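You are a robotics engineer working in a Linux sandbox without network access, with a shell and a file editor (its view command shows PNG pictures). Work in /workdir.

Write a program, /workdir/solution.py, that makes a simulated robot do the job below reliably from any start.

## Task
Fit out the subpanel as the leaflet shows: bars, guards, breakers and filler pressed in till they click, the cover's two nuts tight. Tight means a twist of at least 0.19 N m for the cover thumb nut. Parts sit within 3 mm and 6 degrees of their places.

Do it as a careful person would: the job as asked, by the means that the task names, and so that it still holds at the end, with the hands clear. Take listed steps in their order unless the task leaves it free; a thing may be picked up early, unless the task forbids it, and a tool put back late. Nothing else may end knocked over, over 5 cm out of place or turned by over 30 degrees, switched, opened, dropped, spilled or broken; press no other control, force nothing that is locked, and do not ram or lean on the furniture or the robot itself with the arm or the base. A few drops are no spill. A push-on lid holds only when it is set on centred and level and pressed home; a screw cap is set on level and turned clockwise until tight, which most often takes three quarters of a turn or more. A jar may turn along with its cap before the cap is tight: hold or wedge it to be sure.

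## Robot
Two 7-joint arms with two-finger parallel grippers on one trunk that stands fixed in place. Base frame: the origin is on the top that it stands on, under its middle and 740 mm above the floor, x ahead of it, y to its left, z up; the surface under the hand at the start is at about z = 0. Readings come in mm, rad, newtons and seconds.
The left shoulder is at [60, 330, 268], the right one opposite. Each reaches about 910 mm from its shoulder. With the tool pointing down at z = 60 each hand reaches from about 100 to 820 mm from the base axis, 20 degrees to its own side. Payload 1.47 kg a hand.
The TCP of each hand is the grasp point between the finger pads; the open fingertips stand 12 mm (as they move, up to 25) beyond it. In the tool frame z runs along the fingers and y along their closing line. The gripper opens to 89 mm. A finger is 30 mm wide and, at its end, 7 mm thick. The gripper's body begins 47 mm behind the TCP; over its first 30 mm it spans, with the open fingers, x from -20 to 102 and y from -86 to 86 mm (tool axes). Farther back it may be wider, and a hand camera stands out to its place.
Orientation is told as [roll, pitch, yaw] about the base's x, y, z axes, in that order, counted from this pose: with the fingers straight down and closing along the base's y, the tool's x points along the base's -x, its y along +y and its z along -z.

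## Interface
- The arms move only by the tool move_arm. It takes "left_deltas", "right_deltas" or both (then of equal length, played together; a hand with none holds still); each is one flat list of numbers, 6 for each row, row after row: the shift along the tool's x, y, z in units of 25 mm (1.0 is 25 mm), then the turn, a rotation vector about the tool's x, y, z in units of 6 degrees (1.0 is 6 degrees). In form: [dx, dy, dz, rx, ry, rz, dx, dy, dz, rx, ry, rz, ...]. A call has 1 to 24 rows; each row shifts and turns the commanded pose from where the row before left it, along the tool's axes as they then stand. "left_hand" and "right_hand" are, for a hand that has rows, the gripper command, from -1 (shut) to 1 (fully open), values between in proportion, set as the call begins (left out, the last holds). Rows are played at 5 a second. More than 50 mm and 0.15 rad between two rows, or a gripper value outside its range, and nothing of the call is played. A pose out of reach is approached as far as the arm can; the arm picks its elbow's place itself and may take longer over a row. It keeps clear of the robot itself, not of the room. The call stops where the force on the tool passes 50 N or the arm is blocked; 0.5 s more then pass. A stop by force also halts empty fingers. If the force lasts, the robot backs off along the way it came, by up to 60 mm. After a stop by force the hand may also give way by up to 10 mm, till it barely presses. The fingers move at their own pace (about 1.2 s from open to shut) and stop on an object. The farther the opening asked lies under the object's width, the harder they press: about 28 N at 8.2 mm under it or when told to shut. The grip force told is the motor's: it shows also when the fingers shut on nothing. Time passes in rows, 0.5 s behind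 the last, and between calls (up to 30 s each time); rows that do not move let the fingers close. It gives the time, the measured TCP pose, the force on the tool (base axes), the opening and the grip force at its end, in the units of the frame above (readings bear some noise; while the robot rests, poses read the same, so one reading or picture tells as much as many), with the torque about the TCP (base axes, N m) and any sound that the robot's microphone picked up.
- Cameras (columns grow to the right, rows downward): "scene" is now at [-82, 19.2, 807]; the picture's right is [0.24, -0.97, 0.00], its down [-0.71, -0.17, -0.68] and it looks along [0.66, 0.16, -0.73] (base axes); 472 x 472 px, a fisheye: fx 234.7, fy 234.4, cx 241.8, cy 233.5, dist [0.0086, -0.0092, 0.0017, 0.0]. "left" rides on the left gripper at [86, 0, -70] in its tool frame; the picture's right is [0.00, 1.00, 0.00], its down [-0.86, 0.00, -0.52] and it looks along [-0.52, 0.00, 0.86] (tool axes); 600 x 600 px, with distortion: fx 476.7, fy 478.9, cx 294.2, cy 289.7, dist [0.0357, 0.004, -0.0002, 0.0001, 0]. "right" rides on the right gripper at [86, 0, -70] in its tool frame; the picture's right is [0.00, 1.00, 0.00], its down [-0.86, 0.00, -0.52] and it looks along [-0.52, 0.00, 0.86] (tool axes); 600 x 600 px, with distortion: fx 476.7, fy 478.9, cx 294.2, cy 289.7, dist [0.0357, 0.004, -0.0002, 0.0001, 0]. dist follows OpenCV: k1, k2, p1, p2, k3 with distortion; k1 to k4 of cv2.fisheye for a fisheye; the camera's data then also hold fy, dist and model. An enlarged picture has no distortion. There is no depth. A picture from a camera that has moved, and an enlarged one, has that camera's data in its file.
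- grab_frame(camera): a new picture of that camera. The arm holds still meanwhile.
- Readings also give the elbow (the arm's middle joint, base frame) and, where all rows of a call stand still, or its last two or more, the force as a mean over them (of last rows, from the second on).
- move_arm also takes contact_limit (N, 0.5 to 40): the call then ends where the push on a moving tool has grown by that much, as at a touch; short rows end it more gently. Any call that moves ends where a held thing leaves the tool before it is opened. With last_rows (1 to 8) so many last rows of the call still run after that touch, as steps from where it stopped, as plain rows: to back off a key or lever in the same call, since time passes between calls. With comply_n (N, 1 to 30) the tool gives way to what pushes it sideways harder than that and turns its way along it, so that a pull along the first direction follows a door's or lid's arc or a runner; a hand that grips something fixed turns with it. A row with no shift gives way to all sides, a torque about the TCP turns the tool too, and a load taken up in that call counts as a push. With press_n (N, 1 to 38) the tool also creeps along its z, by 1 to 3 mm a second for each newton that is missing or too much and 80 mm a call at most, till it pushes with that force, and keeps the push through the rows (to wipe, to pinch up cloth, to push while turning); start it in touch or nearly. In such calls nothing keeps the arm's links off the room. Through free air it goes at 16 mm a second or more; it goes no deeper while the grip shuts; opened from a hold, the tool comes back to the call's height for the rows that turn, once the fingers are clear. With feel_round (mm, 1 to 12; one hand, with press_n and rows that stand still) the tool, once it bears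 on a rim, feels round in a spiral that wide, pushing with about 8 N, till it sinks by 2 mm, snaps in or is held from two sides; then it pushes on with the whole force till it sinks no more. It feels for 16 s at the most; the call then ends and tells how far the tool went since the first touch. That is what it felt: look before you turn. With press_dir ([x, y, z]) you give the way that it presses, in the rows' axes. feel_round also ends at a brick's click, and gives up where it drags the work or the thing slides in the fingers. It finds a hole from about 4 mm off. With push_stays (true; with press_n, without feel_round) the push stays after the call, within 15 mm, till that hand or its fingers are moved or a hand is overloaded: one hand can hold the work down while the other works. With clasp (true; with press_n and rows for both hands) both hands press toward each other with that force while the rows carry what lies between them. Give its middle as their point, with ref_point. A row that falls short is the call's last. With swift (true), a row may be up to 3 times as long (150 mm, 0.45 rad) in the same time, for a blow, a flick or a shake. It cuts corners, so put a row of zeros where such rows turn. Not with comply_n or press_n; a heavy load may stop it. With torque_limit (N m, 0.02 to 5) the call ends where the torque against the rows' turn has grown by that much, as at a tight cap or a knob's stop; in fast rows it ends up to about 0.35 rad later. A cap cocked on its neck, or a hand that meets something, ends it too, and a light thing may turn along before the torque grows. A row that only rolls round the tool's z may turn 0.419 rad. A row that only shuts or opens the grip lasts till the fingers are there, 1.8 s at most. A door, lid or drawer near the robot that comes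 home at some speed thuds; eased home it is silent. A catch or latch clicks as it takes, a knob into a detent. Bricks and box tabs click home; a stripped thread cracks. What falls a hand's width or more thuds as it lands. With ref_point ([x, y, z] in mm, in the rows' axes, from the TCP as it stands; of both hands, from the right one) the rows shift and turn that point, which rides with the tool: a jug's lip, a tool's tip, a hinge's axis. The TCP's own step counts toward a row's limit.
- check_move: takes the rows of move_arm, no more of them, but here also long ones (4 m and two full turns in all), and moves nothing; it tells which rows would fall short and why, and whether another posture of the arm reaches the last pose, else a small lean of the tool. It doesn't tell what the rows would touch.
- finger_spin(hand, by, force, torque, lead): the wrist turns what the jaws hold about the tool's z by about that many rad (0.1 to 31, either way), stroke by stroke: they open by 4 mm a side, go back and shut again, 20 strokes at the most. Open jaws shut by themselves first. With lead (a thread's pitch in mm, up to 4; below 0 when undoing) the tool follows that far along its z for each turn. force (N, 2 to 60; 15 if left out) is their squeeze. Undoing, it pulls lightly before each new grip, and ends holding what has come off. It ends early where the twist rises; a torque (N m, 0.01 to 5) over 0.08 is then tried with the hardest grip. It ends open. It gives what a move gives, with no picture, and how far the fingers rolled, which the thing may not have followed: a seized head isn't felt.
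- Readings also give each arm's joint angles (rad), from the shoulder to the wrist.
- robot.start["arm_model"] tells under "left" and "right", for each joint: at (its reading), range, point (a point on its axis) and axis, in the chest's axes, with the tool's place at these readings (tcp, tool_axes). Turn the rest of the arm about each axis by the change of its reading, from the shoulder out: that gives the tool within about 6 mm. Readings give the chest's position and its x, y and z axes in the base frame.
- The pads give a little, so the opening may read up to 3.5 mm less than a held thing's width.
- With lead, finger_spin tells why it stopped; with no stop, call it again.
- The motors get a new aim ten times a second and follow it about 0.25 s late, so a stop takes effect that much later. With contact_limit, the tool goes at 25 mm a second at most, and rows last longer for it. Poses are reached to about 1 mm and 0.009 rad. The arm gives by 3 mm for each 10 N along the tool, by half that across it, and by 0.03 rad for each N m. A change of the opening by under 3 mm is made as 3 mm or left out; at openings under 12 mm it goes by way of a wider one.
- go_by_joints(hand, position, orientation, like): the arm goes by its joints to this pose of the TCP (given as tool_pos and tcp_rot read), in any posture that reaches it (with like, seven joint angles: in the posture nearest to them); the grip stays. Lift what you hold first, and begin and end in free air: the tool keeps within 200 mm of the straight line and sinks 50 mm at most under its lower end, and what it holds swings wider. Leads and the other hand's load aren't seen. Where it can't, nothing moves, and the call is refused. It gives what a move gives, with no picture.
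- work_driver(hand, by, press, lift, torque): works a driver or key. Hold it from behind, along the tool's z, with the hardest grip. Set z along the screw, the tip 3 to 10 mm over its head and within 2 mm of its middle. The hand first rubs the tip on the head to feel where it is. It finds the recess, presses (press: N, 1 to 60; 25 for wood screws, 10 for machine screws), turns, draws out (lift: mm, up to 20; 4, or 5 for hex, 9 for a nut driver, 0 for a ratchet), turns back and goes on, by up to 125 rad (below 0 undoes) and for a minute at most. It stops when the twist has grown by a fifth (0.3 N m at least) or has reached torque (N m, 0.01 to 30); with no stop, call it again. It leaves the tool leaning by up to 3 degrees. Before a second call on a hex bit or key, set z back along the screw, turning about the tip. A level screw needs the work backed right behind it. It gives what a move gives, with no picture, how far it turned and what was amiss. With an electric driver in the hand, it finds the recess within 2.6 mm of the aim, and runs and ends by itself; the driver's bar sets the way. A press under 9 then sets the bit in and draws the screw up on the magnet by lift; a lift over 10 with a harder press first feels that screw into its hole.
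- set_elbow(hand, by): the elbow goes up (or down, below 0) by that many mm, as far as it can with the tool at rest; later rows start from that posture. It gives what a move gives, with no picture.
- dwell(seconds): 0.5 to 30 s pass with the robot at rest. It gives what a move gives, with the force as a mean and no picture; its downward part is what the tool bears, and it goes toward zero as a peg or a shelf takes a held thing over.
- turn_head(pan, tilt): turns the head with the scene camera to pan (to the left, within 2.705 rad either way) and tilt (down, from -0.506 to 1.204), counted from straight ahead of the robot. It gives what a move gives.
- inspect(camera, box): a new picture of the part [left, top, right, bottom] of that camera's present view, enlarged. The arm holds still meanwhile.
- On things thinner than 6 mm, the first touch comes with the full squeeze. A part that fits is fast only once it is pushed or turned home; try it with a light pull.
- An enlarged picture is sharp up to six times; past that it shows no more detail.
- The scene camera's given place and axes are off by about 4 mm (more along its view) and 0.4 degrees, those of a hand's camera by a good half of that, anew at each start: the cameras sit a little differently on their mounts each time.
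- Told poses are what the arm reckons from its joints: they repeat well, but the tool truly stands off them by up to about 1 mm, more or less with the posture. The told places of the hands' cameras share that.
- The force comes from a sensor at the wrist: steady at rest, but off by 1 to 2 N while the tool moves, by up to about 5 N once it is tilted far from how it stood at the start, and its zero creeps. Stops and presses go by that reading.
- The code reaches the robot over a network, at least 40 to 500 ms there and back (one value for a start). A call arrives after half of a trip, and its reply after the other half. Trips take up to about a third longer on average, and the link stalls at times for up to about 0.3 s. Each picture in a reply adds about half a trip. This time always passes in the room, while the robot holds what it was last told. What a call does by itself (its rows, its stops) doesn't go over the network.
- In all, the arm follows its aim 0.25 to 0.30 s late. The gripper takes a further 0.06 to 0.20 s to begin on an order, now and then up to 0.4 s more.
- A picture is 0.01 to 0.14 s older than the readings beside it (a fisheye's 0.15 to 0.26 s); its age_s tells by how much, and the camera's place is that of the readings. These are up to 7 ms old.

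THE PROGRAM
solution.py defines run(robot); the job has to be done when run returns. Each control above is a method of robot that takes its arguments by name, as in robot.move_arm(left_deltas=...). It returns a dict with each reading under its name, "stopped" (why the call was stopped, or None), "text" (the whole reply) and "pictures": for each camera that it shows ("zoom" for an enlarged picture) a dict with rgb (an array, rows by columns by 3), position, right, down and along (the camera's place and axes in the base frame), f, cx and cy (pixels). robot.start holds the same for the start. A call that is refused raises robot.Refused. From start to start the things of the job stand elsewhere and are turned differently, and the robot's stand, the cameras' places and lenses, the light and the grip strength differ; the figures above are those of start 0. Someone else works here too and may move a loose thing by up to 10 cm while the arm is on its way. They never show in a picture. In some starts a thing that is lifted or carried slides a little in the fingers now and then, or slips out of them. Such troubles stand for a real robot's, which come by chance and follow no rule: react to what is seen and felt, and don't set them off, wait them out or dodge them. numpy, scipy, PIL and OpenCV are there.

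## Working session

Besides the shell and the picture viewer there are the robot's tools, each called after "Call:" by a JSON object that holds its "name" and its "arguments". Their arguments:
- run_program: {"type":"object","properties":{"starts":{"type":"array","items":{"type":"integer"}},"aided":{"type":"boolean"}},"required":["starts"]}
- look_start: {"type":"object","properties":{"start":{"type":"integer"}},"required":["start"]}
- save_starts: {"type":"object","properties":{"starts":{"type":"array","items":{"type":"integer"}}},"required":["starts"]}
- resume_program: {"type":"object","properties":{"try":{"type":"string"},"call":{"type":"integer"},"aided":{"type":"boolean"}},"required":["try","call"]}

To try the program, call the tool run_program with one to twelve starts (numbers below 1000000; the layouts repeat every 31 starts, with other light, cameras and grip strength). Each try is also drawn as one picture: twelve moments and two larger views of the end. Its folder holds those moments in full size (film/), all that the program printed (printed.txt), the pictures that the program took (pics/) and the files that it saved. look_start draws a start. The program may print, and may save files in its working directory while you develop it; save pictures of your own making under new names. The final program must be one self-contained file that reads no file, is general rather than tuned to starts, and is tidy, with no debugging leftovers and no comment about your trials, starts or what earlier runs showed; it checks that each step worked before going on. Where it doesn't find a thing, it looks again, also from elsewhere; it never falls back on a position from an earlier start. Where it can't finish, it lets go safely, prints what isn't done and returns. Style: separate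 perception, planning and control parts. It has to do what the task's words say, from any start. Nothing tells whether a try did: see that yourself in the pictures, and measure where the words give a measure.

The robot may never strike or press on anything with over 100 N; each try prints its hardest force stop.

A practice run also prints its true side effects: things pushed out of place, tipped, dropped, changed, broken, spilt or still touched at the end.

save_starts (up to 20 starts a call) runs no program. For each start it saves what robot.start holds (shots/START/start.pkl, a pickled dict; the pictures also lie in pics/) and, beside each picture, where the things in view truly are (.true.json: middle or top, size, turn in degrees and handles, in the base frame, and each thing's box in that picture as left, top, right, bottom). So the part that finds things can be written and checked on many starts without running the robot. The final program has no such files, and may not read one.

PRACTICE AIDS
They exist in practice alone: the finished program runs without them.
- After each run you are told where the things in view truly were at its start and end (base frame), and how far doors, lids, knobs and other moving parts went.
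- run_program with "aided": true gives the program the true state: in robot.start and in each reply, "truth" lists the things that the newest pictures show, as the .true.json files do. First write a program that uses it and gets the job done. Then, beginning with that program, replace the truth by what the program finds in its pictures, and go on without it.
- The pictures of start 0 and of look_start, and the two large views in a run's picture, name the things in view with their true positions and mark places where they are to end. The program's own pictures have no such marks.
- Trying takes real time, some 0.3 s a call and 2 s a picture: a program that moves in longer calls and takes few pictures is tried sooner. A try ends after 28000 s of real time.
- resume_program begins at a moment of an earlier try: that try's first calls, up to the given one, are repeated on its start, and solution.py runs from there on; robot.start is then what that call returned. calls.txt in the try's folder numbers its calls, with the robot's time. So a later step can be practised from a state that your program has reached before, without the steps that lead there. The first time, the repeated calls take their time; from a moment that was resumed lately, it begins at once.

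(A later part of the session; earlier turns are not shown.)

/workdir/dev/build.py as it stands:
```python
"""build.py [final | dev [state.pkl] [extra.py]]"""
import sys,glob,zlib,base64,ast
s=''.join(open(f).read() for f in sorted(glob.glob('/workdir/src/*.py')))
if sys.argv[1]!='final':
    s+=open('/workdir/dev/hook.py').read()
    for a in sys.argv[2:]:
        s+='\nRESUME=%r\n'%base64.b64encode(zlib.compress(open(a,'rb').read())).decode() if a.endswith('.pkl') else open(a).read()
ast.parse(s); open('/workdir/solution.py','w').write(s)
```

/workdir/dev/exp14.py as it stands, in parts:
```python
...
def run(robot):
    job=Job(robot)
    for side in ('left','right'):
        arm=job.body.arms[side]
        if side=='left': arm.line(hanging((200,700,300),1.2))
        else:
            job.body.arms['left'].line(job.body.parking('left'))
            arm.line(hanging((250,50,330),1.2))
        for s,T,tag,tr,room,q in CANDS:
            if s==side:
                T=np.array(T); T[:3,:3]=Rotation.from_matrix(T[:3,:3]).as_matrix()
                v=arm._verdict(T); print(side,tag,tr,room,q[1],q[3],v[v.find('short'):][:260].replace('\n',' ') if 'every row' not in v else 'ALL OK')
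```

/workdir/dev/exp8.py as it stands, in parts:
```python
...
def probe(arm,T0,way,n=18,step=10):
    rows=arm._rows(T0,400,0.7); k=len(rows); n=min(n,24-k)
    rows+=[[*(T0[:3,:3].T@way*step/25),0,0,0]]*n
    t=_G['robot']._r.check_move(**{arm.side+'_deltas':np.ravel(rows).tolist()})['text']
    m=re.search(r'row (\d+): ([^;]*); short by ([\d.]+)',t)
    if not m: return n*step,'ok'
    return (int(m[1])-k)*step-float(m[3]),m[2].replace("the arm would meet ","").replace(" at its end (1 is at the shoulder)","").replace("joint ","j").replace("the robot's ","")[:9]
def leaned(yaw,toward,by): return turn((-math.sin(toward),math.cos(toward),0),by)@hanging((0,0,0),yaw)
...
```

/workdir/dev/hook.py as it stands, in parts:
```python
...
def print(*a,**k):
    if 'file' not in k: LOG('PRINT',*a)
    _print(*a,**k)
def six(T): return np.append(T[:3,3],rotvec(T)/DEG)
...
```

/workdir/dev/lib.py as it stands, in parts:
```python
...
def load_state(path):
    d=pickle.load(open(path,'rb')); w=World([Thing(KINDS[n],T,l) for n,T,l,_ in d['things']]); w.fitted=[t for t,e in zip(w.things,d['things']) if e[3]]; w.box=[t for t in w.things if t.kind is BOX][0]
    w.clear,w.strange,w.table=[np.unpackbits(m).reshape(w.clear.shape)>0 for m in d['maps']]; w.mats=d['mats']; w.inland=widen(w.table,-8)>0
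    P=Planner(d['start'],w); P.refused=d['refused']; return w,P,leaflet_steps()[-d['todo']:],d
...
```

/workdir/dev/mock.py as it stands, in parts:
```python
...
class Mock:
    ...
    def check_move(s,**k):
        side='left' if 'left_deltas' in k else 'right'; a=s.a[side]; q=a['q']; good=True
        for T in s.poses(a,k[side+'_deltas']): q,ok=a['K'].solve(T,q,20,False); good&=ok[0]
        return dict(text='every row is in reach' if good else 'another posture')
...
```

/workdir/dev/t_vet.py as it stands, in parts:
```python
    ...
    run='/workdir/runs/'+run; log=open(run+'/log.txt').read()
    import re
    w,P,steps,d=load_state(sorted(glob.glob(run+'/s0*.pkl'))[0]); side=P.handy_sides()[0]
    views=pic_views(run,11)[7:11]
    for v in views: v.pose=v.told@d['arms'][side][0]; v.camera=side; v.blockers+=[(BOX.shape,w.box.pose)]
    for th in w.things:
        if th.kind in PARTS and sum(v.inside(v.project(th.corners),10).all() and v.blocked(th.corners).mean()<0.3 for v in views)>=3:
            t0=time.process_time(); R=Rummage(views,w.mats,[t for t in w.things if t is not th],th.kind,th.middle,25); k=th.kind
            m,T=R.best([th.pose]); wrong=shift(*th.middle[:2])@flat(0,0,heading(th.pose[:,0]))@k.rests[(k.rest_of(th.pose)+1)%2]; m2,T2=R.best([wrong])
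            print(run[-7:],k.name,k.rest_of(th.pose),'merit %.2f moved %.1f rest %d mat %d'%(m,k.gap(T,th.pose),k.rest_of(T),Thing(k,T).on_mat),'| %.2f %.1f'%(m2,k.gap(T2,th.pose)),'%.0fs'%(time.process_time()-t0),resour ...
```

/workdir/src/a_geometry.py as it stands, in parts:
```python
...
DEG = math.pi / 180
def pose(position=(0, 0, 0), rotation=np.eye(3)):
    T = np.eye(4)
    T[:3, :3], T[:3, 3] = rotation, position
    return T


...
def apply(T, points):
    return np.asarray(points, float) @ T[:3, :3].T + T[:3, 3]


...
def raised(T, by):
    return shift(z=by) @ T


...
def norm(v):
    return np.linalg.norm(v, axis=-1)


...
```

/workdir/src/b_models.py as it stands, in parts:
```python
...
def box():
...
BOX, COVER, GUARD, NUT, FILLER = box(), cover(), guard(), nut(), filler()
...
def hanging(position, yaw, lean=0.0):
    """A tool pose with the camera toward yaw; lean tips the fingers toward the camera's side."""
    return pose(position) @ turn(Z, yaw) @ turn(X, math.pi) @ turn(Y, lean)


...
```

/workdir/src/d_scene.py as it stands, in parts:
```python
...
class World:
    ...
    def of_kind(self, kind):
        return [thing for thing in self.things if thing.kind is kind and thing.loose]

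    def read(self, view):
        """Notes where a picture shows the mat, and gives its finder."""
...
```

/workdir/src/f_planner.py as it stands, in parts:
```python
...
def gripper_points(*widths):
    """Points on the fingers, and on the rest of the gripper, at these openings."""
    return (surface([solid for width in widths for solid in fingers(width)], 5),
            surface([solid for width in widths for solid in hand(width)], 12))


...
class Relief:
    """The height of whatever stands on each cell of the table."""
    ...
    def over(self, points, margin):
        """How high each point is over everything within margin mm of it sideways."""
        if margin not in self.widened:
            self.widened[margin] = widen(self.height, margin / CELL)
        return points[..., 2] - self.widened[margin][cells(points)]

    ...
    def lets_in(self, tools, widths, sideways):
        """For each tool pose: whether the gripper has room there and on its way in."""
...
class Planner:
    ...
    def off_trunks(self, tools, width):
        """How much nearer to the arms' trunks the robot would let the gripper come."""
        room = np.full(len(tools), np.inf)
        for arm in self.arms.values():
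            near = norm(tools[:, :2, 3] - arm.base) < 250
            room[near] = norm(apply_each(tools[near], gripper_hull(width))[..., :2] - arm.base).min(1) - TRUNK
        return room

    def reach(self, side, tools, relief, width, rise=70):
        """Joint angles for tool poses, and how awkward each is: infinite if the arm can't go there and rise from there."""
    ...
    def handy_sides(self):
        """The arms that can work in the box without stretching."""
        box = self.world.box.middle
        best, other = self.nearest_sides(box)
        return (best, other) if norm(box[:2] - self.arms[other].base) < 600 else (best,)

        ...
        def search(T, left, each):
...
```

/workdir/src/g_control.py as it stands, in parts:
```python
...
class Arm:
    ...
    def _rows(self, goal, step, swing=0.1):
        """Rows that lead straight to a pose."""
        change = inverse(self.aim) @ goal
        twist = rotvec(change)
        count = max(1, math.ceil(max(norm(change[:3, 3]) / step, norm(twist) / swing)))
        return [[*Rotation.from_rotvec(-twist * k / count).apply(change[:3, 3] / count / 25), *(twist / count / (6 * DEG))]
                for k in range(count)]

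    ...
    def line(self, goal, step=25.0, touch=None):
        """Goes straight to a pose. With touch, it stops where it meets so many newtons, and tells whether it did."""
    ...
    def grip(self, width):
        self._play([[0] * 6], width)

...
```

```bash
cd /workdir; sed "s/short: //; s/the arm would meet //; s/no clear posture reaches the last pose from here/NONE/; s/row [0-9, ]*(row [0-9]: //" runs/037_start67/printed.txt | cut -c1-200
```

```text
left (-1, 30, 20, 0, 2) -9 -9 -0.34 3.06 the robot's body; short by 45.0 mm and 0.279 rad; NONE)
left (-1, 30, 20, 0, 8) -13 -13 -0.36 3.07 the robot's body; short by 44.0 mm and 0.279 rad; NONE)
left (-1, 38, 10, 0, 2) -13 -13 -0.31 3.07 the robot's body; short by 69.0 mm and 0.401 rad; NONE)
left (-1, 38, 10, 1, 2) -13 -13 -0.31 3.07 the robot's body; short by 39.0 mm and 0.07 rad; NONE)
left (-1, 38, 20, 0, 2) -2 -2 -0.19 2.98 the robot's body; short by 48.0 mm and 0.297 rad; NONE)
left (-1, 38, 20, 0, 8) -6 -6 -0.2 3.0 the robot's body; short by 46.0 mm and 0.297 rad; NONE)
left (-1, 38, 20, 0, 16) -12 -12 -0.22 3.02 the robot's body; short by 45.0 mm and 0.279 rad; NONE)
left (-1, 45, 0, 1, 2) -12 -12 -0.47 3.05 joint 2, 4 at its end (1 is at the shoulder); short by 22.0 mm and 0.035 rad; NONE)
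left (-1, 45, 10, 1, 2) -6 -6 -0.13 2.98 the robot's body; short by 58.0 mm and 0.105 rad; NONE)
left (-1, 45, 10, 1, 8) -11 -11 -0.15 3.0 the robot's body; short by 56.0 mm and 0.105 rad; NONE)
left (-1, 52, 10, 1, 2) 0 0 0.03 2.89 the robot's body; short by 72.0 mm and 0.157 rad; NONE)
left (-1, 52, 10, 1, 8) -5 -5 0.01 2.91 the robot's body; short by 73.0 mm and 0.157 rad; NONE)
left (-1, 52, 10, 1, 16) -12 -12 -0.0 2.93 the robot's body; short by 71.0 mm and 0.157 rad; NONE)
left (-1, 60, 10, 1, 2) 2 2 0.2 2.79 the robot's body; short by 94.0 mm and 0.209 rad; NONE)
left (-1, 60, 10, 1, 8) 0 0 0.19 2.81 the robot's body; short by 90.0 mm and 0.192 rad; NONE)
left (-1, 60, 10, 1, 16) -5 -5 0.17 2.83 joint 2, 4 at its end (1 is at the shoulder); short by 12.0 mm and 0.035 rad; NONE)
left (1, 30, 20, 0, 2) 8 8 -0.28 3.01 the robot's body; short by 38.0 mm and 0.07 rad; NONE)
left (1, 30, 20, 0, 8) 3 3 -0.29 3.02 the robot's body; short by 45.0 mm and 0.087 rad; NONE)
left (1, 30, 20, 1, 2) 8 8 -0.28 3.01 the robot's body; short by 47.0 mm and 0.297 rad; NONE)
left (1, 30, 20, 1, 8) 3 3 -0.29 3.02 the robot's body; short by 54.0 mm and 0.332 rad; NONE)
left (1, 30, 20, 1, 16) -3 -3 -0.31 3.04 the robot's body; short by 61.0 mm and 0.384 rad; NONE)
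left (1, 38, 0, 0, 2) 2 2 -0.3 3.07 the robot's body; short by 41.0 mm and 0.07 rad; NONE)
left (1, 38, 0, 0, 8) -4 -4 -0.59 3.09 the robot's body; short by 46.0 mm and 0.07 rad; NONE)
left (1, 38, 0, 1, 2) 2 2 -0.3 3.07 the robot's body; short by 56.0 mm and 0.367 rad; NONE)
left (1, 38, 0, 1, 8) -4 -4 -0.59 3.09 the robot's body; short by 63.0 mm and 0.419 rad; NONE)
left (1, 38, 10, 0, 2) 7 7 -0.23 3.01 the robot's body; short by 38.0 mm and 0.07 rad; NONE)
left (1, 38, 10, 0, 8) 2 2 -0.25 3.02 the robot's body; short by 45.0 mm and 0.087 rad; NONE)
left (1, 38, 10, 0, 16) -5 -5 -0.28 3.05 the robot's body; short by 53.0 mm and 0.105 rad; NONE)
left (1, 38, 10, 1, 2) 7 7 -0.23 3.01 the robot's body; short by 49.0 mm and 0.332 rad; NONE)
left (1, 38, 10, 1, 8) 2 2 -0.25 3.02 the robot's body; short by 56.0 mm and 0.349 rad; NONE)
left (1, 38, 10, 1, 16) -5 -5 -0.28 3.05 the robot's body; short by 65.0 mm and 0.401 rad; NONE)
left (1, 38, 20, 0, 2) 11 11 -0.13 2.92 the robot's body; short by 34.0 mm and 0.07 rad; NONE)
left (1, 38, 20, 0, 8) 9 9 -0.14 2.94 the robot's body; short by 41.0 mm and 0.087 rad; NONE)
left (1, 38, 20, 0, 16) 4 4 -0.16 2.96 the robot's body; short by 49.0 mm and 0.105 rad; NONE)
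left (1, 38, 20, 1, 2) 11 11 -0.13 2.92 the robot's body; short by 41.0 mm and 0.262 rad; NONE)
left (1, 38, 20, 1, 8) 9 9 -0.14 2.94 the robot's body; short by 48.0 mm and 0.297 rad; NONE)
left (1, 38, 20, 1, 16) 4 4 -0.16 2.96 the robot's body; short by 55.0 mm and 0.349 rad; NONE)
left (1, 38, 30, 0, 2) 15 15 -0.01 2.83 the robot's body; short by 27.0 mm and 0.07 rad; NONE; it does with the tool turned by [-0.175, 0.401, -0.279] rad about the base axes)
left (1, 38, 30, 1, 2) 16 16 -0.01 2.83 the robot's body; short by 31.0 mm and 0.192 rad; NONE; it does with the tool turned by [-0.454, 0.279, -0.017] rad about the base axes)
left (1, 45, 0, 1, 2) 4 4 -0.39 2.98 the robot's body; short by 50.0 mm and 0.332 rad; NONE)
left (1, 45, 0, 1, 8) 1 1 -0.41 2.99 the robot's body; short by 58.0 mm and 0.384 rad; NONE)
left (1, 45, 0, 1, 16) -4 -4 -0.44 3.02 the robot's body; short by 67.0 mm and 0.436 rad; NONE)
left (1, 45, 10, 1, 2) 8 8 -0.07 2.92 the robot's body; short by 43.0 mm and 0.297 rad; NONE)
left (1, 45, 10, 1, 8) 5 5 -0.09 2.93 the robot's body; short by 50.0 mm and 0.314 rad; NONE)
left (1, 45, 10, 1, 16) 2 2 -0.11 2.96 the robot's body; short by 60.0 mm and 0.384 rad; NONE)
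left (1, 45, 20, 1, 2) 13 13 -0.0 2.85 the robot's body; short by 34.0 mm and 0.209 rad; NONE)
left (1, 45, 20, 1, 8) 10 10 -0.01 2.86 the robot's body; short by 41.0 mm and 0.262 rad; NONE)
left (1, 45, 20, 1, 16) 8 8 -0.03 2.88 the robot's body; short by 50.0 mm and 0.297 rad; NONE)
left (1, 45, 30, 1, 2) 18 18 0.09 2.77 the robot's body; short by 24.0 mm and 0.157 rad; NONE; it does with the tool turned by [-0.454, 0.244, -0.035] rad about the base axes)
left (1, 45, 30, 1, 8) 15 15 0.08 2.78 the robot's body; short by 31.0 mm and 0.192 rad; NONE; it does with the tool turned by [-0.454, 0.244, -0.035] rad about the base axes)
left (1, 52, 10, 1, 2) 10 10 0.07 2.82 the robot's body; short by 37.0 mm and 0.244 rad; NONE)
left (1, 52, 10, 1, 8) 7 7 0.06 2.84 the robot's body; short by 44.0 mm and 0.297 rad; NONE)
left (1, 52, 10, 1, 16) 4 4 0.05 2.87 the robot's body; short by 55.0 mm and 0.349 rad; NONE)
left (1, 52, 20, 1, 2) 14 14 0.13 2.77 the robot's body; short by 29.0 mm and 0.175 rad; NONE; it does with the tool turned by [-0.454, 0.209, -0.14] rad about the base axes)
left (1, 52, 20, 1, 8) 12 12 0.11 2.78 the robot's body; short by 37.0 mm and 0.227 rad; NONE)
left (1, 52, 20, 1, 16) 9 9 0.1 2.81 the robot's body; short by 45.0 mm and 0.279 rad; NONE)
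left (1, 52, 30, 1, 2) 19 19 0.2 2.7 the robot's body; short by 18.0 mm and 0.105 rad; NONE; it does with the tool turned by [-0.471, 0.209, -0.07] rad about the base axes)
left (1, 52, 30, 1, 8) 16 16 0.19 2.72 the robot's body; short by 25.0 mm and 0.157 rad; NONE; it does with the tool turned by [-0.471, 0.209, -0.07] rad about the base axes)
left (1, 52, 30, 1, 16) 12 12 0.17 2.74 the robot's body; short by 34.0 mm and 0.209 rad; NONE; it does with the tool turned by [-0.227, 0.314, -0.349] rad about the base axes)
left (1, 60, 10, 1, 2) 12 12 0.24 2.72 the robot's body; short by 31.0 mm and 0.192 rad; NONE; it does with the tool turned by [-0.419, 0.175, -0.244] rad about the base axes)
left (1, 60, 10, 1, 8) 9 9 0.23 2.74 the robot's body; short by 39.0 mm and 0.262 rad; NONE)
left (1, 60, 10, 1, 16) 5 5 0.21 2.76 the robot's body; short by 48.0 mm and 0.314 rad; NONE)
left (1, 60, 20, 1, 2) 16 16 0.27 2.68 the robot's body; short by 22.0 mm and 0.14 rad; NONE; it does with the tool turned by [-0.471, 0.175, -0.175] rad about the base axes)
left (1, 60, 20, 1, 8) 13 13 0.26 2.69 the robot's body; short by 30.0 mm and 0.175 rad; NONE; it does with the tool turned by [-0.471, 0.175, -0.175] rad about the base axes)
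left (1, 60, 20, 1, 16) 9 9 0.25 2.72 the robot's body; short by 39.0 mm and 0.244 rad; NONE)
left (1, 60, 30, 1, 2) 20 20 0.32 2.62 the robot's body; short by 12.0 mm and 0.07 rad; NONE; it does with the tool turned by [-0.244, 0.087, -0.052] rad about the base axes)
left (1, 60, 30, 1, 8) 16 16 0.31 2.64 the robot's body; short by 19.0 mm and 0.122 rad; NONE; it does with the tool turned by [-0.489, 0.175, -0.087] rad about the base axes)
left (1, 60, 30, 1, 16) 12 12 0.3 2.66 the robot's body; short by 30.0 mm and 0.175 rad; NONE; it does with the tool turned by [-0.244, 0.244, -0.384] rad about the base axes)
right (-1, 30, 20, 0, 2) -9 -9 0.68 1.77 the robot's body; short by 53.0 mm and 0.384 rad; NONE)
right (-1, 30, 20, 0, 8) -13 -13 0.7 1.75 the robot's body; short by 58.0 mm and 0.401 rad; NONE)
right (-1, 38, 10, 0, 2) -13 -13 0.77 1.95 the robot's body; short by 53.0 mm and 0.367 rad; NONE)
right (-1, 38, 10, 1, 2) -13 -13 0.77 1.95 the robot's body; short by 72.0 mm and 0.122 rad; NONE)
right (-1, 38, 20, 0, 2) -2 -2 0.66 1.83 the robot's body; short by 50.0 mm and 0.367 rad; NONE)
right (-1, 38, 20, 0, 8) -6 -6 0.68 1.81 the robot's body; short by 55.0 mm and 0.401 rad; NONE)
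right (-1, 38, 20, 0, 16) -12 -12 0.7 1.78 the robot's body; short by 61.0 mm and 0.436 rad; NONE)
right (-1, 45, 0, 1, 2) -12 -18 0.68 1.78 the other arm; short by 51.0 mm and 0.105 rad; NONE)
right (-1, 45, 10, 1, 2) -6 -6 0.83 2.07 the robot's body; short by 68.0 mm and 0.14 rad; NONE)
right (-1, 45, 10, 1, 8) -11 -11 0.84 2.05 the robot's body; short by 72.0 mm and 0.157 rad; NONE)
right (-1, 52, 0, 1, 2) -5 -9 0.65 1.86 the robot's body; short by 73.0 mm and 0.192 rad; NONE)
right (-1, 52, 0, 1, 8) -11 -12 0.67 1.84 the other arm; short by 32.0 mm and 0.07 rad; NONE)
right (-1, 52, 10, 1, 2) 0 0 0.85 2.08 the robot's body; short by 65.0 mm and 0.157 rad; NONE)
right (-1, 52, 10, 1, 8) -5 -5 0.85 2.05 the robot's body; short by 70.0 mm and 0.175 rad; NONE)
right (-1, 52, 10, 1, 16) -12 -12 0.87 2.02 the robot's body; short by 76.0 mm and 0.192 rad; NONE)
right (-1, 60, 0, 1, 2) -3 -3 0.64 1.97 the robot's body; short by 68.0 mm and 0.175 rad; NONE)
right (-1, 60, 0, 1, 8) -4 -4 0.65 1.95 the robot's body; short by 75.0 mm and 0.192 rad; NONE)
right (-1, 60, 0, 1, 16) -10 -10 0.67 1.92 the robot's body; short by 81.0 mm and 0.209 rad; NONE)
right (-1, 60, 10, 1, 2) 2 2 0.91 2.08 the robot's body; short by 62.0 mm and 0.175 rad; NONE)
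right (-1, 60, 10, 1, 8) 0 0 0.92 2.05 the robot's body; short by 67.0 mm and 0.175 rad; NONE)
right (-1, 60, 10, 1, 16) -5 -5 0.93 2.02 the robot's body; short by 73.0 mm and 0.192 rad; NONE)
```

```bash
cd /workdir; export OMP_NUM_THREADS=1 OPENBLAS_NUM_THREADS=1; python3 - <<'EOF'
s=open('/workdir/dev/exp14.py').read()
s=s.replace("        for s,T,tag","        arm.grip(24)\n        for s,T,tag")
s+='''
    import re
    arm=job.body.arms['right']; arm.line(hanging((330,60,330),1.2))
    def probe(tag,A,way,far=120):
        # go to A by way of a pose over it, then along way
        rows=[]; aim=arm.aim
        for G in (raised(A,100),A):
            rows+=arm._rows(G,150,0.6); arm.aim=G
        n=len(rows); rows+=arm._rows(pose(way*far)@A,far/8+0.1); arm.aim=aim
        t=robot.check_move(right_deltas=np.ravel(rows).tolist())['text']
        m=re.search(r'\\(row (\\d+): ([^;]*); short by ([\\d.]+) mm',t)
        if not m: print(tag,'free',t[:80]); return
        k=int(m[1])-n; stop=pose(way*(k*far/8-float(m[3])))@A
        print(tag,'row',k,m[2][-22:],'stop',stop[:3,3],'from axis %.0f'%norm(stop[:2,3]-(60,330)),'mine %.0f'%job.planner.off_trunks(stop[None],round(arm.width))[0])
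    for w in (0,24,50,89):
        arm.grip(w)
        for az in (-80,-45):
            out=np.array([math.cos(az*DEG),math.sin(az*DEG),0]); P=np.array([60,330,0])
            for z in (20,60,120):
                for yaw in (0,90):
                    probe(f'w{w} az{az} z{z} down yaw{yaw}',hanging(P+out*200+Z*z,(az+yaw)*DEG),-out)
                probe(f'w{w} az{az} z{z} lean50',hanging(P+out*180+Z*z,(az+180)*DEG,50*DEG),-out)
'''
open('/workdir/dev/exp15.py','w').write(s)
EOF
python3 dev/build.py dev dev/exp15.py
```

```text
(no output)
```

Call:
{"name": "run_program", "arguments": {"starts": [67], "aided": true}}

```text
start 67: the program ran to its end; ended at 29 s after 171 calls; force stops 0; side effects: none; picture: runs/038_start67/film.png
truly, at the start (base frame, mm): subpanel cover middle [303.0, -96.0, 11.0], turned -177.0 degrees; neutral bar middle [575.0, 579.0, 7.0], turned 170.0 degrees; ground bar middle [148.0, 345.0, 7.0], turned -88.0 degrees; lug guard middle [200.0, 350.0, 10.0], turned -152.0 degrees; lug guard middle [405.0, 627.0, 10.0], turned 125.0 degrees; main breaker middle [158.0, 658.0, 25.0], turned 59.0 degrees; blue-handled breaker middle [459.0, 340.0, 12.0], turned 153.0 degrees; red-handled breaker middle [97.0, 448.0, 12.0], turned -9.0 degrees; red-handled breaker middle [416.0, 488.0, 12.0], turned 15.0 degrees; blue-handled breaker middle [537.0, 689.0, 12.0], turned -94.0 degrees; ground fault breaker middle [277.0, 480.0, 12.0], turned 13.0 degrees; filler plate middle [42.0, 664.0, 9.0], turned 158.0 degrees; cover thumb nut middle [501.0, 258.0, 7.0], turned -36.0 degrees; cover thumb nut middle [375.0, 723.0, 7.0], turned 118.0 degrees; blue pex pipe middle [380.0, -260.0, 53.0], turned -90.0 degrees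; subpanel leaflet middle [634.0, 280.0, 133.0], turned -90.0 degrees
truly, at the end (base frame, mm): subpanel cover middle [303.0, -96.0, 11.0], turned -177.0 degrees; neutral bar middle [575.0, 579.0, 7.0], turned 170.0 degrees; ground bar middle [148.0, 345.0, 7.0], turned -88.0 degrees; lug guard middle [200.0, 350.0, 10.0], turned -152.0 degrees; lug guard middle [405.0, 627.0, 10.0], turned 125.0 degrees; main breaker middle [158.0, 658.0, 25.0], turned 59.0 degrees; blue-handled breaker middle [459.0, 340.0, 12.0], turned 153.0 degrees; red-handled breaker middle [97.0, 448.0, 12.0], turned -9.0 degrees; red-handled breaker middle [416.0, 488.0, 12.0], turned 15.0 degrees; blue-handled breaker middle [537.0, 689.0, 12.0], turned -94.0 degrees; ground fault breaker middle [277.0, 480.0, 12.0], turned 13.0 degrees; filler plate middle [42.0, 664.0, 9.0], turned 158.0 degrees; cover thumb nut middle [375.0, 723.0, 7.0], turned 118.0 degrees; blue pex pipe middle [380.0, -260.0, 53.0], turned -90.0 degrees; pipe stopper middle [320.0, -260.0, 26.0], turned -90.0 degrees; subpanel leaflet middle [634.0, 280.0, 133.0], turned -90.0 degrees
9.4 270.6  20. ] from axis 84 mine -10
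w50 az-45 z60 down yaw0 row 4 uld meet the other arm stop [167.48 222.52  60.  ] from axis 152 mine 26
w50 az-45 z60 down yaw90 row 4 uld meet the other arm stop [167.48 222.52  60.  ] from axis 152 mine 9
w50 az-45 z60 lean50 row 6  meet the robot's body stop [133.54 256.46  60.  ] from axis 104 mine 10
w50 az-45 z120 down yaw0 row 3 uld meet the other arm stop [176.67 213.33 120.  ] from axis 165 mine 39
w50 az-45 z120 down yaw90 row 3 uld meet the other arm stop [175.26 214.74 120.  ] from axis 163 mine 20
w50 az-45 z120 lean50 row 5 uld meet the other arm stop [145.56 244.44 120.  ] from axis 121 mine 26
w89 az-80 z20 down yaw0 row 6  meet the robot's body stop [ 80.66 212.81  20.  ] from axis 119 mine -7
w89 az-80 z20 down yaw90 row 4  meet the robot's body stop [ 87.09 176.37  20.  ] from axis 156 mine -3
w89 az-80 z20 lean50 row 8  meet the robot's body stop [ 73.02 256.14  20.  ] from axis 75 mine -19
w89 az-80 z60 down yaw0 row 6  meet the robot's body stop [ 81.19 209.85  60.  ] from axis 122 mine -4
w89 az-80 z60 down yaw90 row 4  meet the robot's body stop [ 86.05 182.28  60.  ] from axis 150 mine -9
w89 az-80 z60 lean50 row 7 uld meet the other arm stop [ 74.24 249.25  60.  ] from axis 82 mine -12
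w89 az-80 z120 down yaw0 row 6 uld meet the other arm stop [ 81.53 207.88 120.  ] from axis 124 mine -2
w89 az-80 z120 down yaw90 row 4 uld meet the other arm stop [ 87.09 176.37 120.  ] from axis 156 mine -3
w89 az-80 z120 lean50 row 8 uld meet the other arm stop [ 73.37 254.17 120.  ] from axis 77 mine -17
w89 az-45 z20 down yaw0 row 4 uld meet the other arm stop [166.77 223.23  20.  ] from axis 151 mine 25
w89 az-45 z20 down yaw90 row 3  meet the robot's body stop [176.67 213.33  20.  ] from axis 165 mine 5
w89 az-45 z20 lean50 row 7  meet the robot's body stop [115.86 274.14  20.  ] from axis 79 mine -15
w89 az-45 z60 down yaw0 row 4 uld meet the other arm stop [167.48 222.52  60.  ] from axis 152 mine 26
w89 az-45 z60 down yaw90 row 4 uld meet the other arm stop [168.19 221.81  60.  ] from axis 153 mine -6
w89 az-45 z60 lean50 row 7  meet the robot's body stop [122.23 267.77  60.  ] from axis 88 mine -6
w89 az-45 z120 down yaw0 row 3 uld meet the other arm stop [176.67 213.33 120.  ] from axis 165 mine 39
w89 az-45 z120 down yaw90 row 3 uld meet the other arm stop [175.26 214.74 120.  ] from axis 163 mine 3
w89 az-45 z120 lean50 row 5 uld meet the other arm stop [145.56 244.44 120.  ] from axis 121 mine 26
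```

```bash
cd /workdir; sed "s/short: //; s/the arm would meet //; s/no clear posture reaches the last pose from here/NONE/; s/row [0-9, ]*(row [0-9]: //; s/it does with.*/lean/" runs/038_start67/printed.txt | cut -c1-150
```

```text
left (-1, 30, 20, 0, 2) -9 -9 -0.34 3.06 the robot's body; short by 18.0 mm and 0.105 rad; NONE)
left (-1, 30, 20, 0, 8) -13 -13 -0.36 3.07 the robot's body; short by 17.0 mm and 0.105 rad; NONE)
left (-1, 38, 10, 0, 2) -13 -13 -0.31 3.07 the robot's body; short by 46.0 mm and 0.262 rad; NONE)
left (-1, 38, 10, 1, 2) -13 -13 -0.31 3.07 the robot's body; short by 36.0 mm and 0.052 rad; NONE)
left (-1, 38, 20, 0, 2) -2 -2 -0.19 2.98 the robot's body; short by 22.0 mm and 0.14 rad; NONE)
left (-1, 38, 20, 0, 8) -6 -6 -0.2 3.0 the robot's body; short by 21.0 mm and 0.122 rad; NONE)
left (-1, 38, 20, 0, 16) -12 -12 -0.22 3.02 the robot's body; short by 17.0 mm and 0.105 rad; NONE)
left (-1, 45, 0, 1, 2) -12 -12 -0.47 3.05 joint 2, 4 at its end (1 is at the shoulder); short by 22.0 mm and 0.035 rad; NONE)
left (-1, 45, 10, 1, 2) -6 -6 -0.13 2.98 the robot's body; short by 58.0 mm and 0.105 rad; NONE)
left (-1, 45, 10, 1, 8) -11 -11 -0.15 3.0 the robot's body; short by 56.0 mm and 0.105 rad; NONE)
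left (-1, 52, 10, 1, 2) 0 0 0.03 2.89 the robot's body; short by 72.0 mm and 0.157 rad; NONE)
left (-1, 52, 10, 1, 8) -5 -5 0.01 2.91 the robot's body; short by 73.0 mm and 0.157 rad; NONE)
left (-1, 52, 10, 1, 16) -12 -12 -0.0 2.93 the robot's body; short by 71.0 mm and 0.157 rad; NONE)
left (-1, 60, 10, 1, 2) 2 2 0.2 2.79 the robot's body; short by 93.0 mm and 0.209 rad; NONE)
left (-1, 60, 10, 1, 8) 0 0 0.19 2.81 the robot's body; short by 89.0 mm and 0.192 rad; NONE)
left (-1, 60, 10, 1, 16) -5 -5 0.17 2.83 joint 2, 4 at its end (1 is at the shoulder); short by 12.0 mm and 0.035 rad; NONE)
left (1, 30, 20, 0, 2) 8 8 -0.28 3.01 the robot's body; short by 13.0 mm and 0.017 rad; NONE)
left (1, 30, 20, 0, 8) 3 3 -0.29 3.02 the robot's body; short by 18.0 mm and 0.035 rad; NONE)
left (1, 30, 20, 1, 2) 8 8 -0.28 3.01 the robot's body; short by 12.0 mm and 0.07 rad; NONE)
left (1, 30, 20, 1, 8) 3 3 -0.29 3.02 the robot's body; short by 18.0 mm and 0.105 rad; NONE)
left (1, 30, 20, 1, 16) -3 -3 -0.31 3.04 the robot's body; short by 25.0 mm and 0.157 rad; NONE)
left (1, 38, 0, 0, 2) 2 2 -0.3 3.07 the robot's body; short by 21.0 mm and 0.035 rad; NONE)
left (1, 38, 0, 0, 8) -4 -4 -0.59 3.09 the robot's body; short by 28.0 mm and 0.052 rad; NONE)
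left (1, 38, 0, 1, 2) 2 2 -0.3 3.07 the robot's body; short by 20.0 mm and 0.122 rad; NONE)
left (1, 38, 0, 1, 8) -4 -4 -0.59 3.09 the robot's body; short by 25.0 mm and 0.175 rad; NONE)
left (1, 38, 10, 0, 2) 7 7 -0.23 3.01 the robot's body; short by 16.0 mm and 0.035 rad; NONE)
left (1, 38, 10, 0, 8) 2 2 -0.25 3.02 the robot's body; short by 22.0 mm and 0.052 rad; NONE)
left (1, 38, 10, 0, 16) -5 -5 -0.28 3.05 the robot's body; short by 29.0 mm and 0.052 rad; NONE)
left (1, 38, 10, 1, 2) 7 7 -0.23 3.01 the robot's body; short by 14.0 mm and 0.087 rad; NONE)
left (1, 38, 10, 1, 8) 2 2 -0.25 3.02 the robot's body; short by 20.0 mm and 0.122 rad; NONE)
left (1, 38, 10, 1, 16) -5 -5 -0.28 3.05 the robot's body; short by 28.0 mm and 0.175 rad; NONE)
left (1, 38, 20, 0, 2) 11 11 -0.13 2.92 the robot's body; short by 9.0 mm and 0.017 rad; NONE)
left (1, 38, 20, 0, 8) 9 9 -0.14 2.94 the robot's body; short by 14.0 mm and 0.035 rad; NONE)
left (1, 38, 20, 0, 16) 4 4 -0.16 2.96 the robot's body; short by 23.0 mm and 0.052 rad; NONE)
left (1, 38, 20, 1, 2) 11 11 -0.13 2.92 the robot's body; short by 7.0 mm and 0.035 rad; NONE)
left (1, 38, 20, 1, 8) 9 9 -0.14 2.94 the robot's body; short by 14.0 mm and 0.087 rad; NONE)
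left (1, 38, 20, 1, 16) 4 4 -0.16 2.96 the robot's body; short by 21.0 mm and 0.122 rad; NONE)
left (1, 38, 30, 0, 2) 15 15 -0.01 2.83 ALL OK
left (1, 38, 30, 1, 2) 16 16 -0.01 2.83 ALL OK
left (1, 45, 0, 1, 2) 4 4 -0.39 2.98 the robot's body; short by 16.0 mm and 0.105 rad; NONE)
left (1, 45, 0, 1, 8) 1 1 -0.41 2.99 the robot's body; short by 22.0 mm and 0.157 rad; NONE)
left (1, 45, 0, 1, 16) -4 -4 -0.44 3.02 the robot's body; short by 30.0 mm and 0.209 rad; NONE)
left (1, 45, 10, 1, 2) 8 8 -0.07 2.92 the robot's body; short by 11.0 mm and 0.07 rad; NONE)
left (1, 45, 10, 1, 8) 5 5 -0.09 2.93 the robot's body; short by 16.0 mm and 0.105 rad; NONE)
left (1, 45, 10, 1, 16) 2 2 -0.11 2.96 the robot's body; short by 26.0 mm and 0.157 rad; NONE)
left (1, 45, 20, 1, 2) 13 13 -0.0 2.85 the robot's body; short by 4.0 mm and 0.017 rad; NONE; lean
left (1, 45, 20, 1, 8) 10 10 -0.01 2.86 the robot's body; short by 10.0 mm and 0.052 rad; NONE)
left (1, 45, 20, 1, 16) 8 8 -0.03 2.88 the robot's body; short by 18.0 mm and 0.105 rad; NONE)
left (1, 45, 30, 1, 2) 18 18 0.09 2.77 ALL OK
left (1, 45, 30, 1, 8) 15 15 0.08 2.78 ALL OK
left (1, 52, 10, 1, 2) 10 10 0.07 2.82 the robot's body; short by 8.0 mm and 0.052 rad; NONE; lean
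left (1, 52, 10, 1, 8) 7 7 0.06 2.84 the robot's body; short by 14.0 mm and 0.087 rad; NONE)
left (1, 52, 10, 1, 16) 4 4 0.05 2.87 the robot's body; short by 22.0 mm and 0.14 rad; NONE)
left (1, 52, 20, 1, 2) 14 14 0.13 2.77 ALL OK
left (1, 52, 20, 1, 8) 12 12 0.11 2.78 the robot's body; short by 7.0 mm and 0.035 rad; NONE)
left (1, 52, 20, 1, 16) 9 9 0.1 2.81 the robot's body; short by 15.0 mm and 0.087 rad; NONE)
left (1, 52, 30, 1, 2) 19 19 0.2 2.7 ALL OK
left (1, 52, 30, 1, 8) 16 16 0.19 2.72 ALL OK
left (1, 52, 30, 1, 16) 12 12 0.17 2.74 the robot's body; short by 8.0 mm and 0.052 rad; NONE)
left (1, 60, 10, 1, 2) 12 12 0.24 2.72 the robot's body; short by 4.0 mm and 0.035 rad; NONE; lean
left (1, 60, 10, 1, 8) 9 9 0.23 2.74 the robot's body; short by 10.0 mm and 0.07 rad; NONE)
left (1, 60, 10, 1, 16) 5 5 0.21 2.76 the robot's body; short by 19.0 mm and 0.122 rad; NONE)
left (1, 60, 20, 1, 2) 16 16 0.27 2.68 ALL OK
left (1, 60, 20, 1, 8) 13 13 0.26 2.69 ALL OK
left (1, 60, 20, 1, 16) 9 9 0.25 2.72 the robot's body; short by 12.0 mm and 0.07 rad; NONE)
left (1, 60, 30, 1, 2) 20 20 0.32 2.62 ALL OK
left (1, 60, 30, 1, 8) 16 16 0.31 2.64 ALL OK
left (1, 60, 30, 1, 16) 12 12 0.3 2.66 the robot's body; short by 5.0 mm and 0.035 rad; NONE)
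right (-1, 30, 20, 0, 2) -9 -9 0.68 1.77 the robot's body; short by 39.0 mm and 0.279 rad; NONE)
right (-1, 30, 20, 0, 8) -13 -13 0.7 1.75 the robot's body; short by 45.0 mm and 0.314 rad; NONE)
right (-1, 38, 10, 0, 2) -13 -13 0.77 1.95 the robot's body; short by 42.0 mm and 0.279 rad; NONE)
right (-1, 38, 10, 1, 2) -13 -13 0.77 1.95 the robot's body; short by 38.0 mm and 0.07 rad; NONE)
right (-1, 38, 20, 0, 2) -2 -2 0.66 1.83 the robot's body; short by 35.0 mm and 0.244 rad; NONE)
right (-1, 38, 20, 0, 8) -6 -6 0.68 1.81 the robot's body; short by 40.0 mm and 0.297 rad; NONE)
right (-1, 38, 20, 0, 16) -12 -12 0.7 1.78 the robot's body; short by 48.0 mm and 0.349 rad; NONE)
right (-1, 45, 0, 1, 2) -12 -18 0.68 1.78 the other arm; short by 51.0 mm and 0.105 rad; NONE)
right (-1, 45, 10, 1, 2) -6 -6 0.83 2.07 the robot's body; short by 35.0 mm and 0.07 rad; NONE)
right (-1, 45, 10, 1, 8) -11 -11 0.84 2.05 the robot's body; short by 41.0 mm and 0.087 rad; NONE)
right (-1, 52, 0, 1, 2) -5 -9 0.65 1.86 the robot's body; short by 38.0 mm and 0.087 rad; NONE)
right (-1, 52, 0, 1, 8) -11 -12 0.67 1.84 the other arm; short by 32.0 mm and 0.07 rad; NONE)
right (-1, 52, 10, 1, 2) 0 0 0.85 2.08 the robot's body; short by 33.0 mm and 0.087 rad; NONE)
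right (-1, 52, 10, 1, 8) -5 -5 0.85 2.05 the robot's body; short by 38.0 mm and 0.087 rad; NONE)
right (-1, 52, 10, 1, 16) -12 -12 0.87 2.02 the robot's body; short by 46.0 mm and 0.122 rad; NONE)
right (-1, 60, 0, 1, 2) -3 -3 0.64 1.97 the robot's body; short by 35.0 mm and 0.105 rad; NONE)
right (-1, 60, 0, 1, 8) -4 -4 0.65 1.95 the robot's body; short by 41.0 mm and 0.105 rad; NONE)
right (-1, 60, 0, 1, 16) -10 -10 0.67 1.92 the robot's body; short by 49.0 mm and 0.122 rad; NONE)
right (-1, 60, 10, 1, 2) 2 2 0.91 2.08 the robot's body; short by 30.0 mm and 0.087 rad; NONE)
right (-1, 60, 10, 1, 8) 0 0 0.92 2.05 the robot's body; short by 35.0 mm and 0.087 rad; NONE)
right (-1, 60, 10, 1, 16) -5 -5 0.93 2.02 the robot's body; short by 42.0 mm and 0.105 rad; NONE)
w0 az-80 z20 down yaw0 row 6  meet the robot's body stop [ 80.66 212.81  20.  ] from axis 119 mine -7
w0 az-80 z20 down yaw90 row 6  meet the robot's body stop [ 81.01 210.84  20.  ] from axis 121 mine -21
w0 az-80 z20 lean50 row 8  meet the robot's body stop [ 73.2  255.15  20.  ] from axis 76 mine -21
w0 az-80 z60 down yaw0 row 6  meet the robot's body stop [ 81.19 209.85  60.  ] from axis 122 mine -4
w0 az-80 z60 down yaw90 row 6  meet the robot's body stop [ 80.49 213.79  60.  ] from axis 118 mine -24
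w0 az-80 z60 lean50 row 6  meet the robot's body stop [ 77.02 233.49  60.  ] from axis 98 mine 1
w0 az-80 z120 down yaw0 row 6 uld meet the other arm stop [ 81.53 207.88 120.  ] from axis 124 mine -2
w0 az-80 z120 down yaw90 row 6 uld meet the other arm stop [ 81.53 207.88 120.  ] from axis 124 mine -18
w0 az-80 z120 lean50 row 7  meet the robot's body stop [ 75.98 239.4  120.  ] from axis 92 mine -5
w0 az-45 z20 down yaw0 row 4 uld meet the other arm stop [166.77 223.23  20.  ] from axis 151 mine 25
w0 az-45 z20 down yaw90 row 4 uld meet the other arm stop [166.07 223.93  20.  ] from axis 150 mine 7
w0 az-45 z20 lean50 row 7  meet the robot's body stop [120.1 269.9  20. ] from axis 85 mine -12
w0 az-45 z60 down yaw0 row 4 uld meet the other arm stop [167.48 222.52  60.  ] from axis 152 mine 26
w0 az-45 z60 down yaw90 row 4 uld meet the other arm stop [167.48 222.52  60.  ] from axis 152 mine 9
w0 az-45 z60 lean50 row 6  meet the robot's body stop [135.66 254.34  60.  ] from axis 107 mine 10
w0 az-45 z120 down yaw0 row 3 uld meet the other arm stop [176.67 213.33 120.  ] from axis 165 mine 39
w0 az-45 z120 down yaw90 row 3 uld meet the other arm stop [175.26 214.74 120.  ] from axis 163 mine 20
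w0 az-45 z120 lean50 row 5 uld meet the other arm stop [145.56 244.44 120.  ] from axis 121 mine 24
w24 az-80 z20 down yaw0 row 6  meet the robot's body stop [ 80.66 212.81  20.  ] from axis 119 mine -7
w24 az-80 z20 down yaw90 row 5  meet the robot's body stop [ 83.1  199.02  20.  ] from axis 133 mine -9
w24 az-80 z20 lean50 row 8  meet the robot's body stop [ 73.37 254.17  20.  ] from axis 77 mine -19
w24 az-80 z60 down yaw0 row 6  meet the robot's body stop [ 81.19 209.85  60.  ] from axis 122 mine -4
w24 az-80 z60 down yaw90 row 6  meet the robot's body stop [ 82.05 204.93  60.  ] from axis 127 mine -15
w24 az-80 z60 lean50 row 6  meet the robot's body stop [ 77.19 232.5   60.  ] from axis 99 mine 3
w24 az-80 z120 down yaw0 row 6 uld meet the other arm stop [ 81.53 207.88 120.  ] from axis 124 mine -2
w24 az-80 z120 down yaw90 row 6 uld meet the other arm stop [ 82.05 204.93 120.  ] from axis 127 mine -15
w24 az-80 z120 lean50 row 7  meet the robot's body stop [ 76.15 238.41 120.  ] from axis 93 mine -3
w24 az-45 z20 down yaw0 row 4 uld meet the other arm stop [166.77 223.23  20.  ] from axis 151 mine 25
w24 az-45 z20 down yaw90 row 4 uld meet the other arm stop [166.07 223.93  20.  ] from axis 150 mine 7
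w24 az-45 z20 lean50 row 7  meet the robot's body stop [120.81 269.19  20.  ] from axis 86 mine -10
w24 az-45 z60 down yaw0 row 4 uld meet the other arm stop [167.48 222.52  60.  ] from axis 152 mine 26
w24 az-45 z60 down yaw90 row 4 uld meet the other arm stop [167.48 222.52  60.  ] from axis 152 mine 9
w24 az-45 z60 lean50 row 6  meet the robot's body stop [136.37 253.63  60.  ] from axis 108 mine 12
w24 az-45 z120 down yaw0 row 3 uld meet the other arm stop [176.67 213.33 120.  ] from axis 165 mine 39
w24 az-45 z120 down yaw90 row 3 uld meet the other arm stop [175.26 214.74 120.  ] from axis 163 mine 20
w24 az-45 z120 lean50 row 5 uld meet the other arm stop [145.56 244.44 120.  ] from axis 121 mine 24
w50 az-80 z20 down yaw0 row 6  meet the robot's body stop [ 80.66 212.81  20.  ] from axis 119 mine -7
w50 az-80 z20 down yaw90 row 4  meet the robot's body stop [ 85.01 188.19  20.  ] from axis 144 mine 1
w50 az-80 z20 lean50 row 8  meet the robot's body stop [ 73.2  255.15  20.  ] from axis 76 mine -18
w50 az-80 z60 down yaw0 row 6  meet the robot's body stop [ 81.19 209.85  60.  ] from axis 122 mine -4
w50 az-80 z60 down yaw90 row 5  meet the robot's body stop [ 83.79 195.08  60.  ] from axis 137 mine -5
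w50 az-80 z60 lean50 row 6  meet the robot's body stop [ 76.84 234.47  60.  ] from axis 97 mine 3
w50 az-80 z120 down yaw0 row 6 uld meet the other arm stop [ 81.53 207.88 120.  ] from axis 124 mine -2
w50 az-80 z120 down yaw90 row 5  meet the robot's body stop [ 84.14 193.11 120.  ] from axis 139 mine -3
w50 az-80 z120 lean50 row 7  meet the robot's body stop [ 75.45 242.35 120.  ] from axis 89 mine -5
w50 az-45 z20 down yaw0 row 4 uld meet the other arm stop [166.77 223.23  20.  ] from axis 151 mine 25
w50 az-45 z20 down yaw90 row 4 uld meet the other arm stop [168.19 221.81  20.  ] from axis 153 mine 10
w50 az-45 z20 lean50 row 7  meet the robot's body stop [119.4 270.6  20. ] from axis 84 mine -10
w50 az-45 z60 down yaw0 row 4 uld meet the other arm stop [167.48 222.52  60.  ] from axis 152 mine 26
w50 az-45 z60 down yaw90 row 4 uld meet the other arm stop [167.48 222.52  60.  ] from axis 152 mine 9
w50 az-45 z60 lean50 row 6  meet the robot's body stop [133.54 256.46  60.  ] from axis 104 mine 10
w50 az-45 z120 down yaw0 row 3 uld meet the other arm stop [176.67 213.33 120.  ] from axis 165 mine 39
w50 az-45 z120 down yaw90 row 3 uld meet the other arm stop [175.26 214.74 120.  ] from axis 163 mine 20
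w50 az-45 z120 lean50 row 5 uld meet the other arm stop [145.56 244.44 120.  ] from axis 121 mine 26
w89 az-80 z20 down yaw0 row 6  meet the robot's body stop [ 80.66 212.81  20.  ] from axis 119 mine -7
w89 az-80 z20 down yaw90 row 4  meet the robot's body stop [ 87.09 176.37  20.  ] from axis 156 mine -3
w89 az-80 z20 lean50 row 8  meet the robot's body stop [ 73.02 256.14  20.  ] from axis 75 mine -19
w89 az-80 z60 down yaw0 row 6  meet the robot's body stop [ 81.19 209.85  60.  ] from axis 122 mine -4
w89 az-80 z60 down yaw90 row 4  meet the robot's body stop [ 86.05 182.28  60.  ] from axis 150 mine -9
w89 az-80 z60 lean50 row 7 uld meet the other arm stop [ 74.24 249.25  60.  ] from axis 82 mine -12
w89 az-80 z120 down yaw0 row 6 uld meet the other arm stop [ 81.53 207.88 120.  ] from axis 124 mine -2
w89 az-80 z120 down yaw90 row 4 uld meet the other arm stop [ 87.09 176.37 120.  ] from axis 156 mine -3
w89 az-80 z120 lean50 row 8 uld meet the other arm stop [ 73.37 254.17 120.  ] from axis 77 mine -17
w89 az-45 z20 down yaw0 row 4 uld meet the other arm stop [166.77 223.23  20.  ] from axis 151 mine 25
w89 az-45 z20 down yaw90 row 3  meet the robot's body stop [176.67 213.33  20.  ] from axis 165 mine 5
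w89 az-45 z20 lean50 row 7  meet the robot's body stop [115.86 274.14  20.  ] from axis 79 mine -15
w89 az-45 z60 down yaw0 row 4 uld meet the other arm stop [167.48 222.52  60.  ] from axis 152 mine 26
w89 az-45 z60 down yaw90 row 4 uld meet the other arm stop [168.19 221.81  60.  ] from axis 153 mine -6
w89 az-45 z60 lean50 row 7  meet the robot's body stop [122.23 267.77  60.  ] from axis 88 mine -6
w89 az-45 z120 down yaw0 row 3 uld meet the other arm stop [176.67 213.33 120.  ] from axis 165 mine 39
w89 az-45 z120 down yaw90 row 3 uld meet the other arm stop [175.26 214.74 120.  ] from axis 163 mine 3
w89 az-45 z120 lean50 row 5 uld meet the other arm stop [145.56 244.44 120.  ] from axis 121 mine 26
```

```bash
cd /workdir; export OMP_NUM_THREADS=1 OPENBLAS_NUM_THREADS=1; cat > /tmp/t4.py <<'EOF'
exec(open('/workdir/dev/lib.py').read())
for f in ('s0661','s0673'):
    w,P,todo,d=load_state(f'/workdir/runs/036_start83/{f}.pkl'); step=todo[0]
    th=w.of_kind(COVER)[0]; rel=Relief(w,th); print(f,six(th.pose) if 0 else th.middle,P.handy_sides())
    seat=w.box.pose@step.seat
    for g in step.grips:
        print(' lets in',rel.lets_in((th.pose@g.tool)[None],(12,26),4),rel.lets_in((th.pose@g.tool)[None],(12,20),2),'crowded',rel.over(apply(seat@g.tool,gripper_points(12)[1]),4).min())
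        for side in P.arms:
            print('  ',side,'pick',*P.reach(side,th.pose@g.tool,rel,26),'set',*P.reach(side,seat@g.tool,rel,18))
w,P,todo,d=load_state('/workdir/runs/036_start67/s0809.pkl'); step=todo[0]; seat=w.box.pose@step.seat; rel=Relief(w)
for by in (0,25,40):
    q,c=P.reach('left',[raised(seat@g.tool,by) for g in step.grips],rel,30); print(by,c); print(q)
EOF
python3 /tmp/t4.py
```

```text
s0661 [ 275.65 -415.06   11.  ] ('left', 'right')
 lets in [ True] [ True] crowded 31.5
   left pick [[0. 0. 0. 0. 0. 0. 0.]] [inf] set [[ 1.12  0.33 -0.    2.01 -0.    0.8  -0.45]] [0.]
   right pick [[0. 0. 0. 0. 0. 0. 0.]] [inf] set [[ 0.7  -0.37  0.    2.82  0.    0.69  2.27]] [0.07]
 lets in [ True] [ True] crowded 31.5
   left pick [[0. 0. 0. 0. 0. 0. 0.]] [inf] set [[ 1.12  0.33  0.    2.01 -0.    0.8   2.69]] [0.]
   right pick [[0. 0. 0. 0. 0. 0. 0.]] [inf] set [[ 0.7  -0.37 -0.    2.82  0.    0.69 -0.88]] [0.07]
s0673 [ 277.02 -415.24   11.  ] ('left', 'right')
 lets in [ True] [ True] crowded 31.5
   left pick [[0. 0. 0. 0. 0. 0. 0.]] [inf] set [[ 1.12  0.33 -0.    2.01 -0.    0.8  -0.45]] [0.]
   right pick [[-0.82 -0.6   0.94  3.09  0.89  0.63  2.17]] [0.88] set [[ 0.7  -0.37  0.    2.82  0.    0.69  2.27]] [0.07]
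 lets in [ True] [ True] crowded 31.5
   left pick [[0. 0. 0. 0. 0. 0. 0.]] [inf] set [[ 1.12  0.33  0.    2.01 -0.    0.8   2.69]] [0.]
   right pick [[0. 0. 0. 0. 0. 0. 0.]] [inf] set [[ 0.7  -0.37 -0.    2.82  0.    0.69 -0.88]] [0.07]
0 [0.8  0.8  0.8  1.29]
[[ 0.78 -0.27 -0.86  2.64  2.83 -0.7   1.76]
 [-1.24 -0.27  0.86  2.64 -2.83 -0.7   2.51]
 [ 0.78 -0.27 -0.86  2.64  2.83 -0.7  -1.39]
 [ 0.78 -0.27 -0.86  2.64  2.83 -0.7   0.19]]
25 [0.77 0.77 0.77 1.21]
[[-0.23 -0.93  0.    3.06  0.    1.02 -1.8 ]
 [-0.23 -0.93  0.    3.06  0.    1.02 -0.23]
 [-0.23 -0.93  0.    3.06  0.    1.02  1.35]
 [ 0.74 -0.34 -0.79  2.62  2.8  -0.8   0.23]]
40 [0.67 0.67 0.67 1.16]
[[-0.23 -0.96  0.    3.02  0.    1.08 -1.8 ]
 [-0.23 -0.96  0.    3.02  0.    1.08 -0.23]
 [-0.23 -0.96  0.    3.02  0.    1.08  1.35]
 [-0.23 -0.96  0.    3.02  0.    1.08  2.92]]
```

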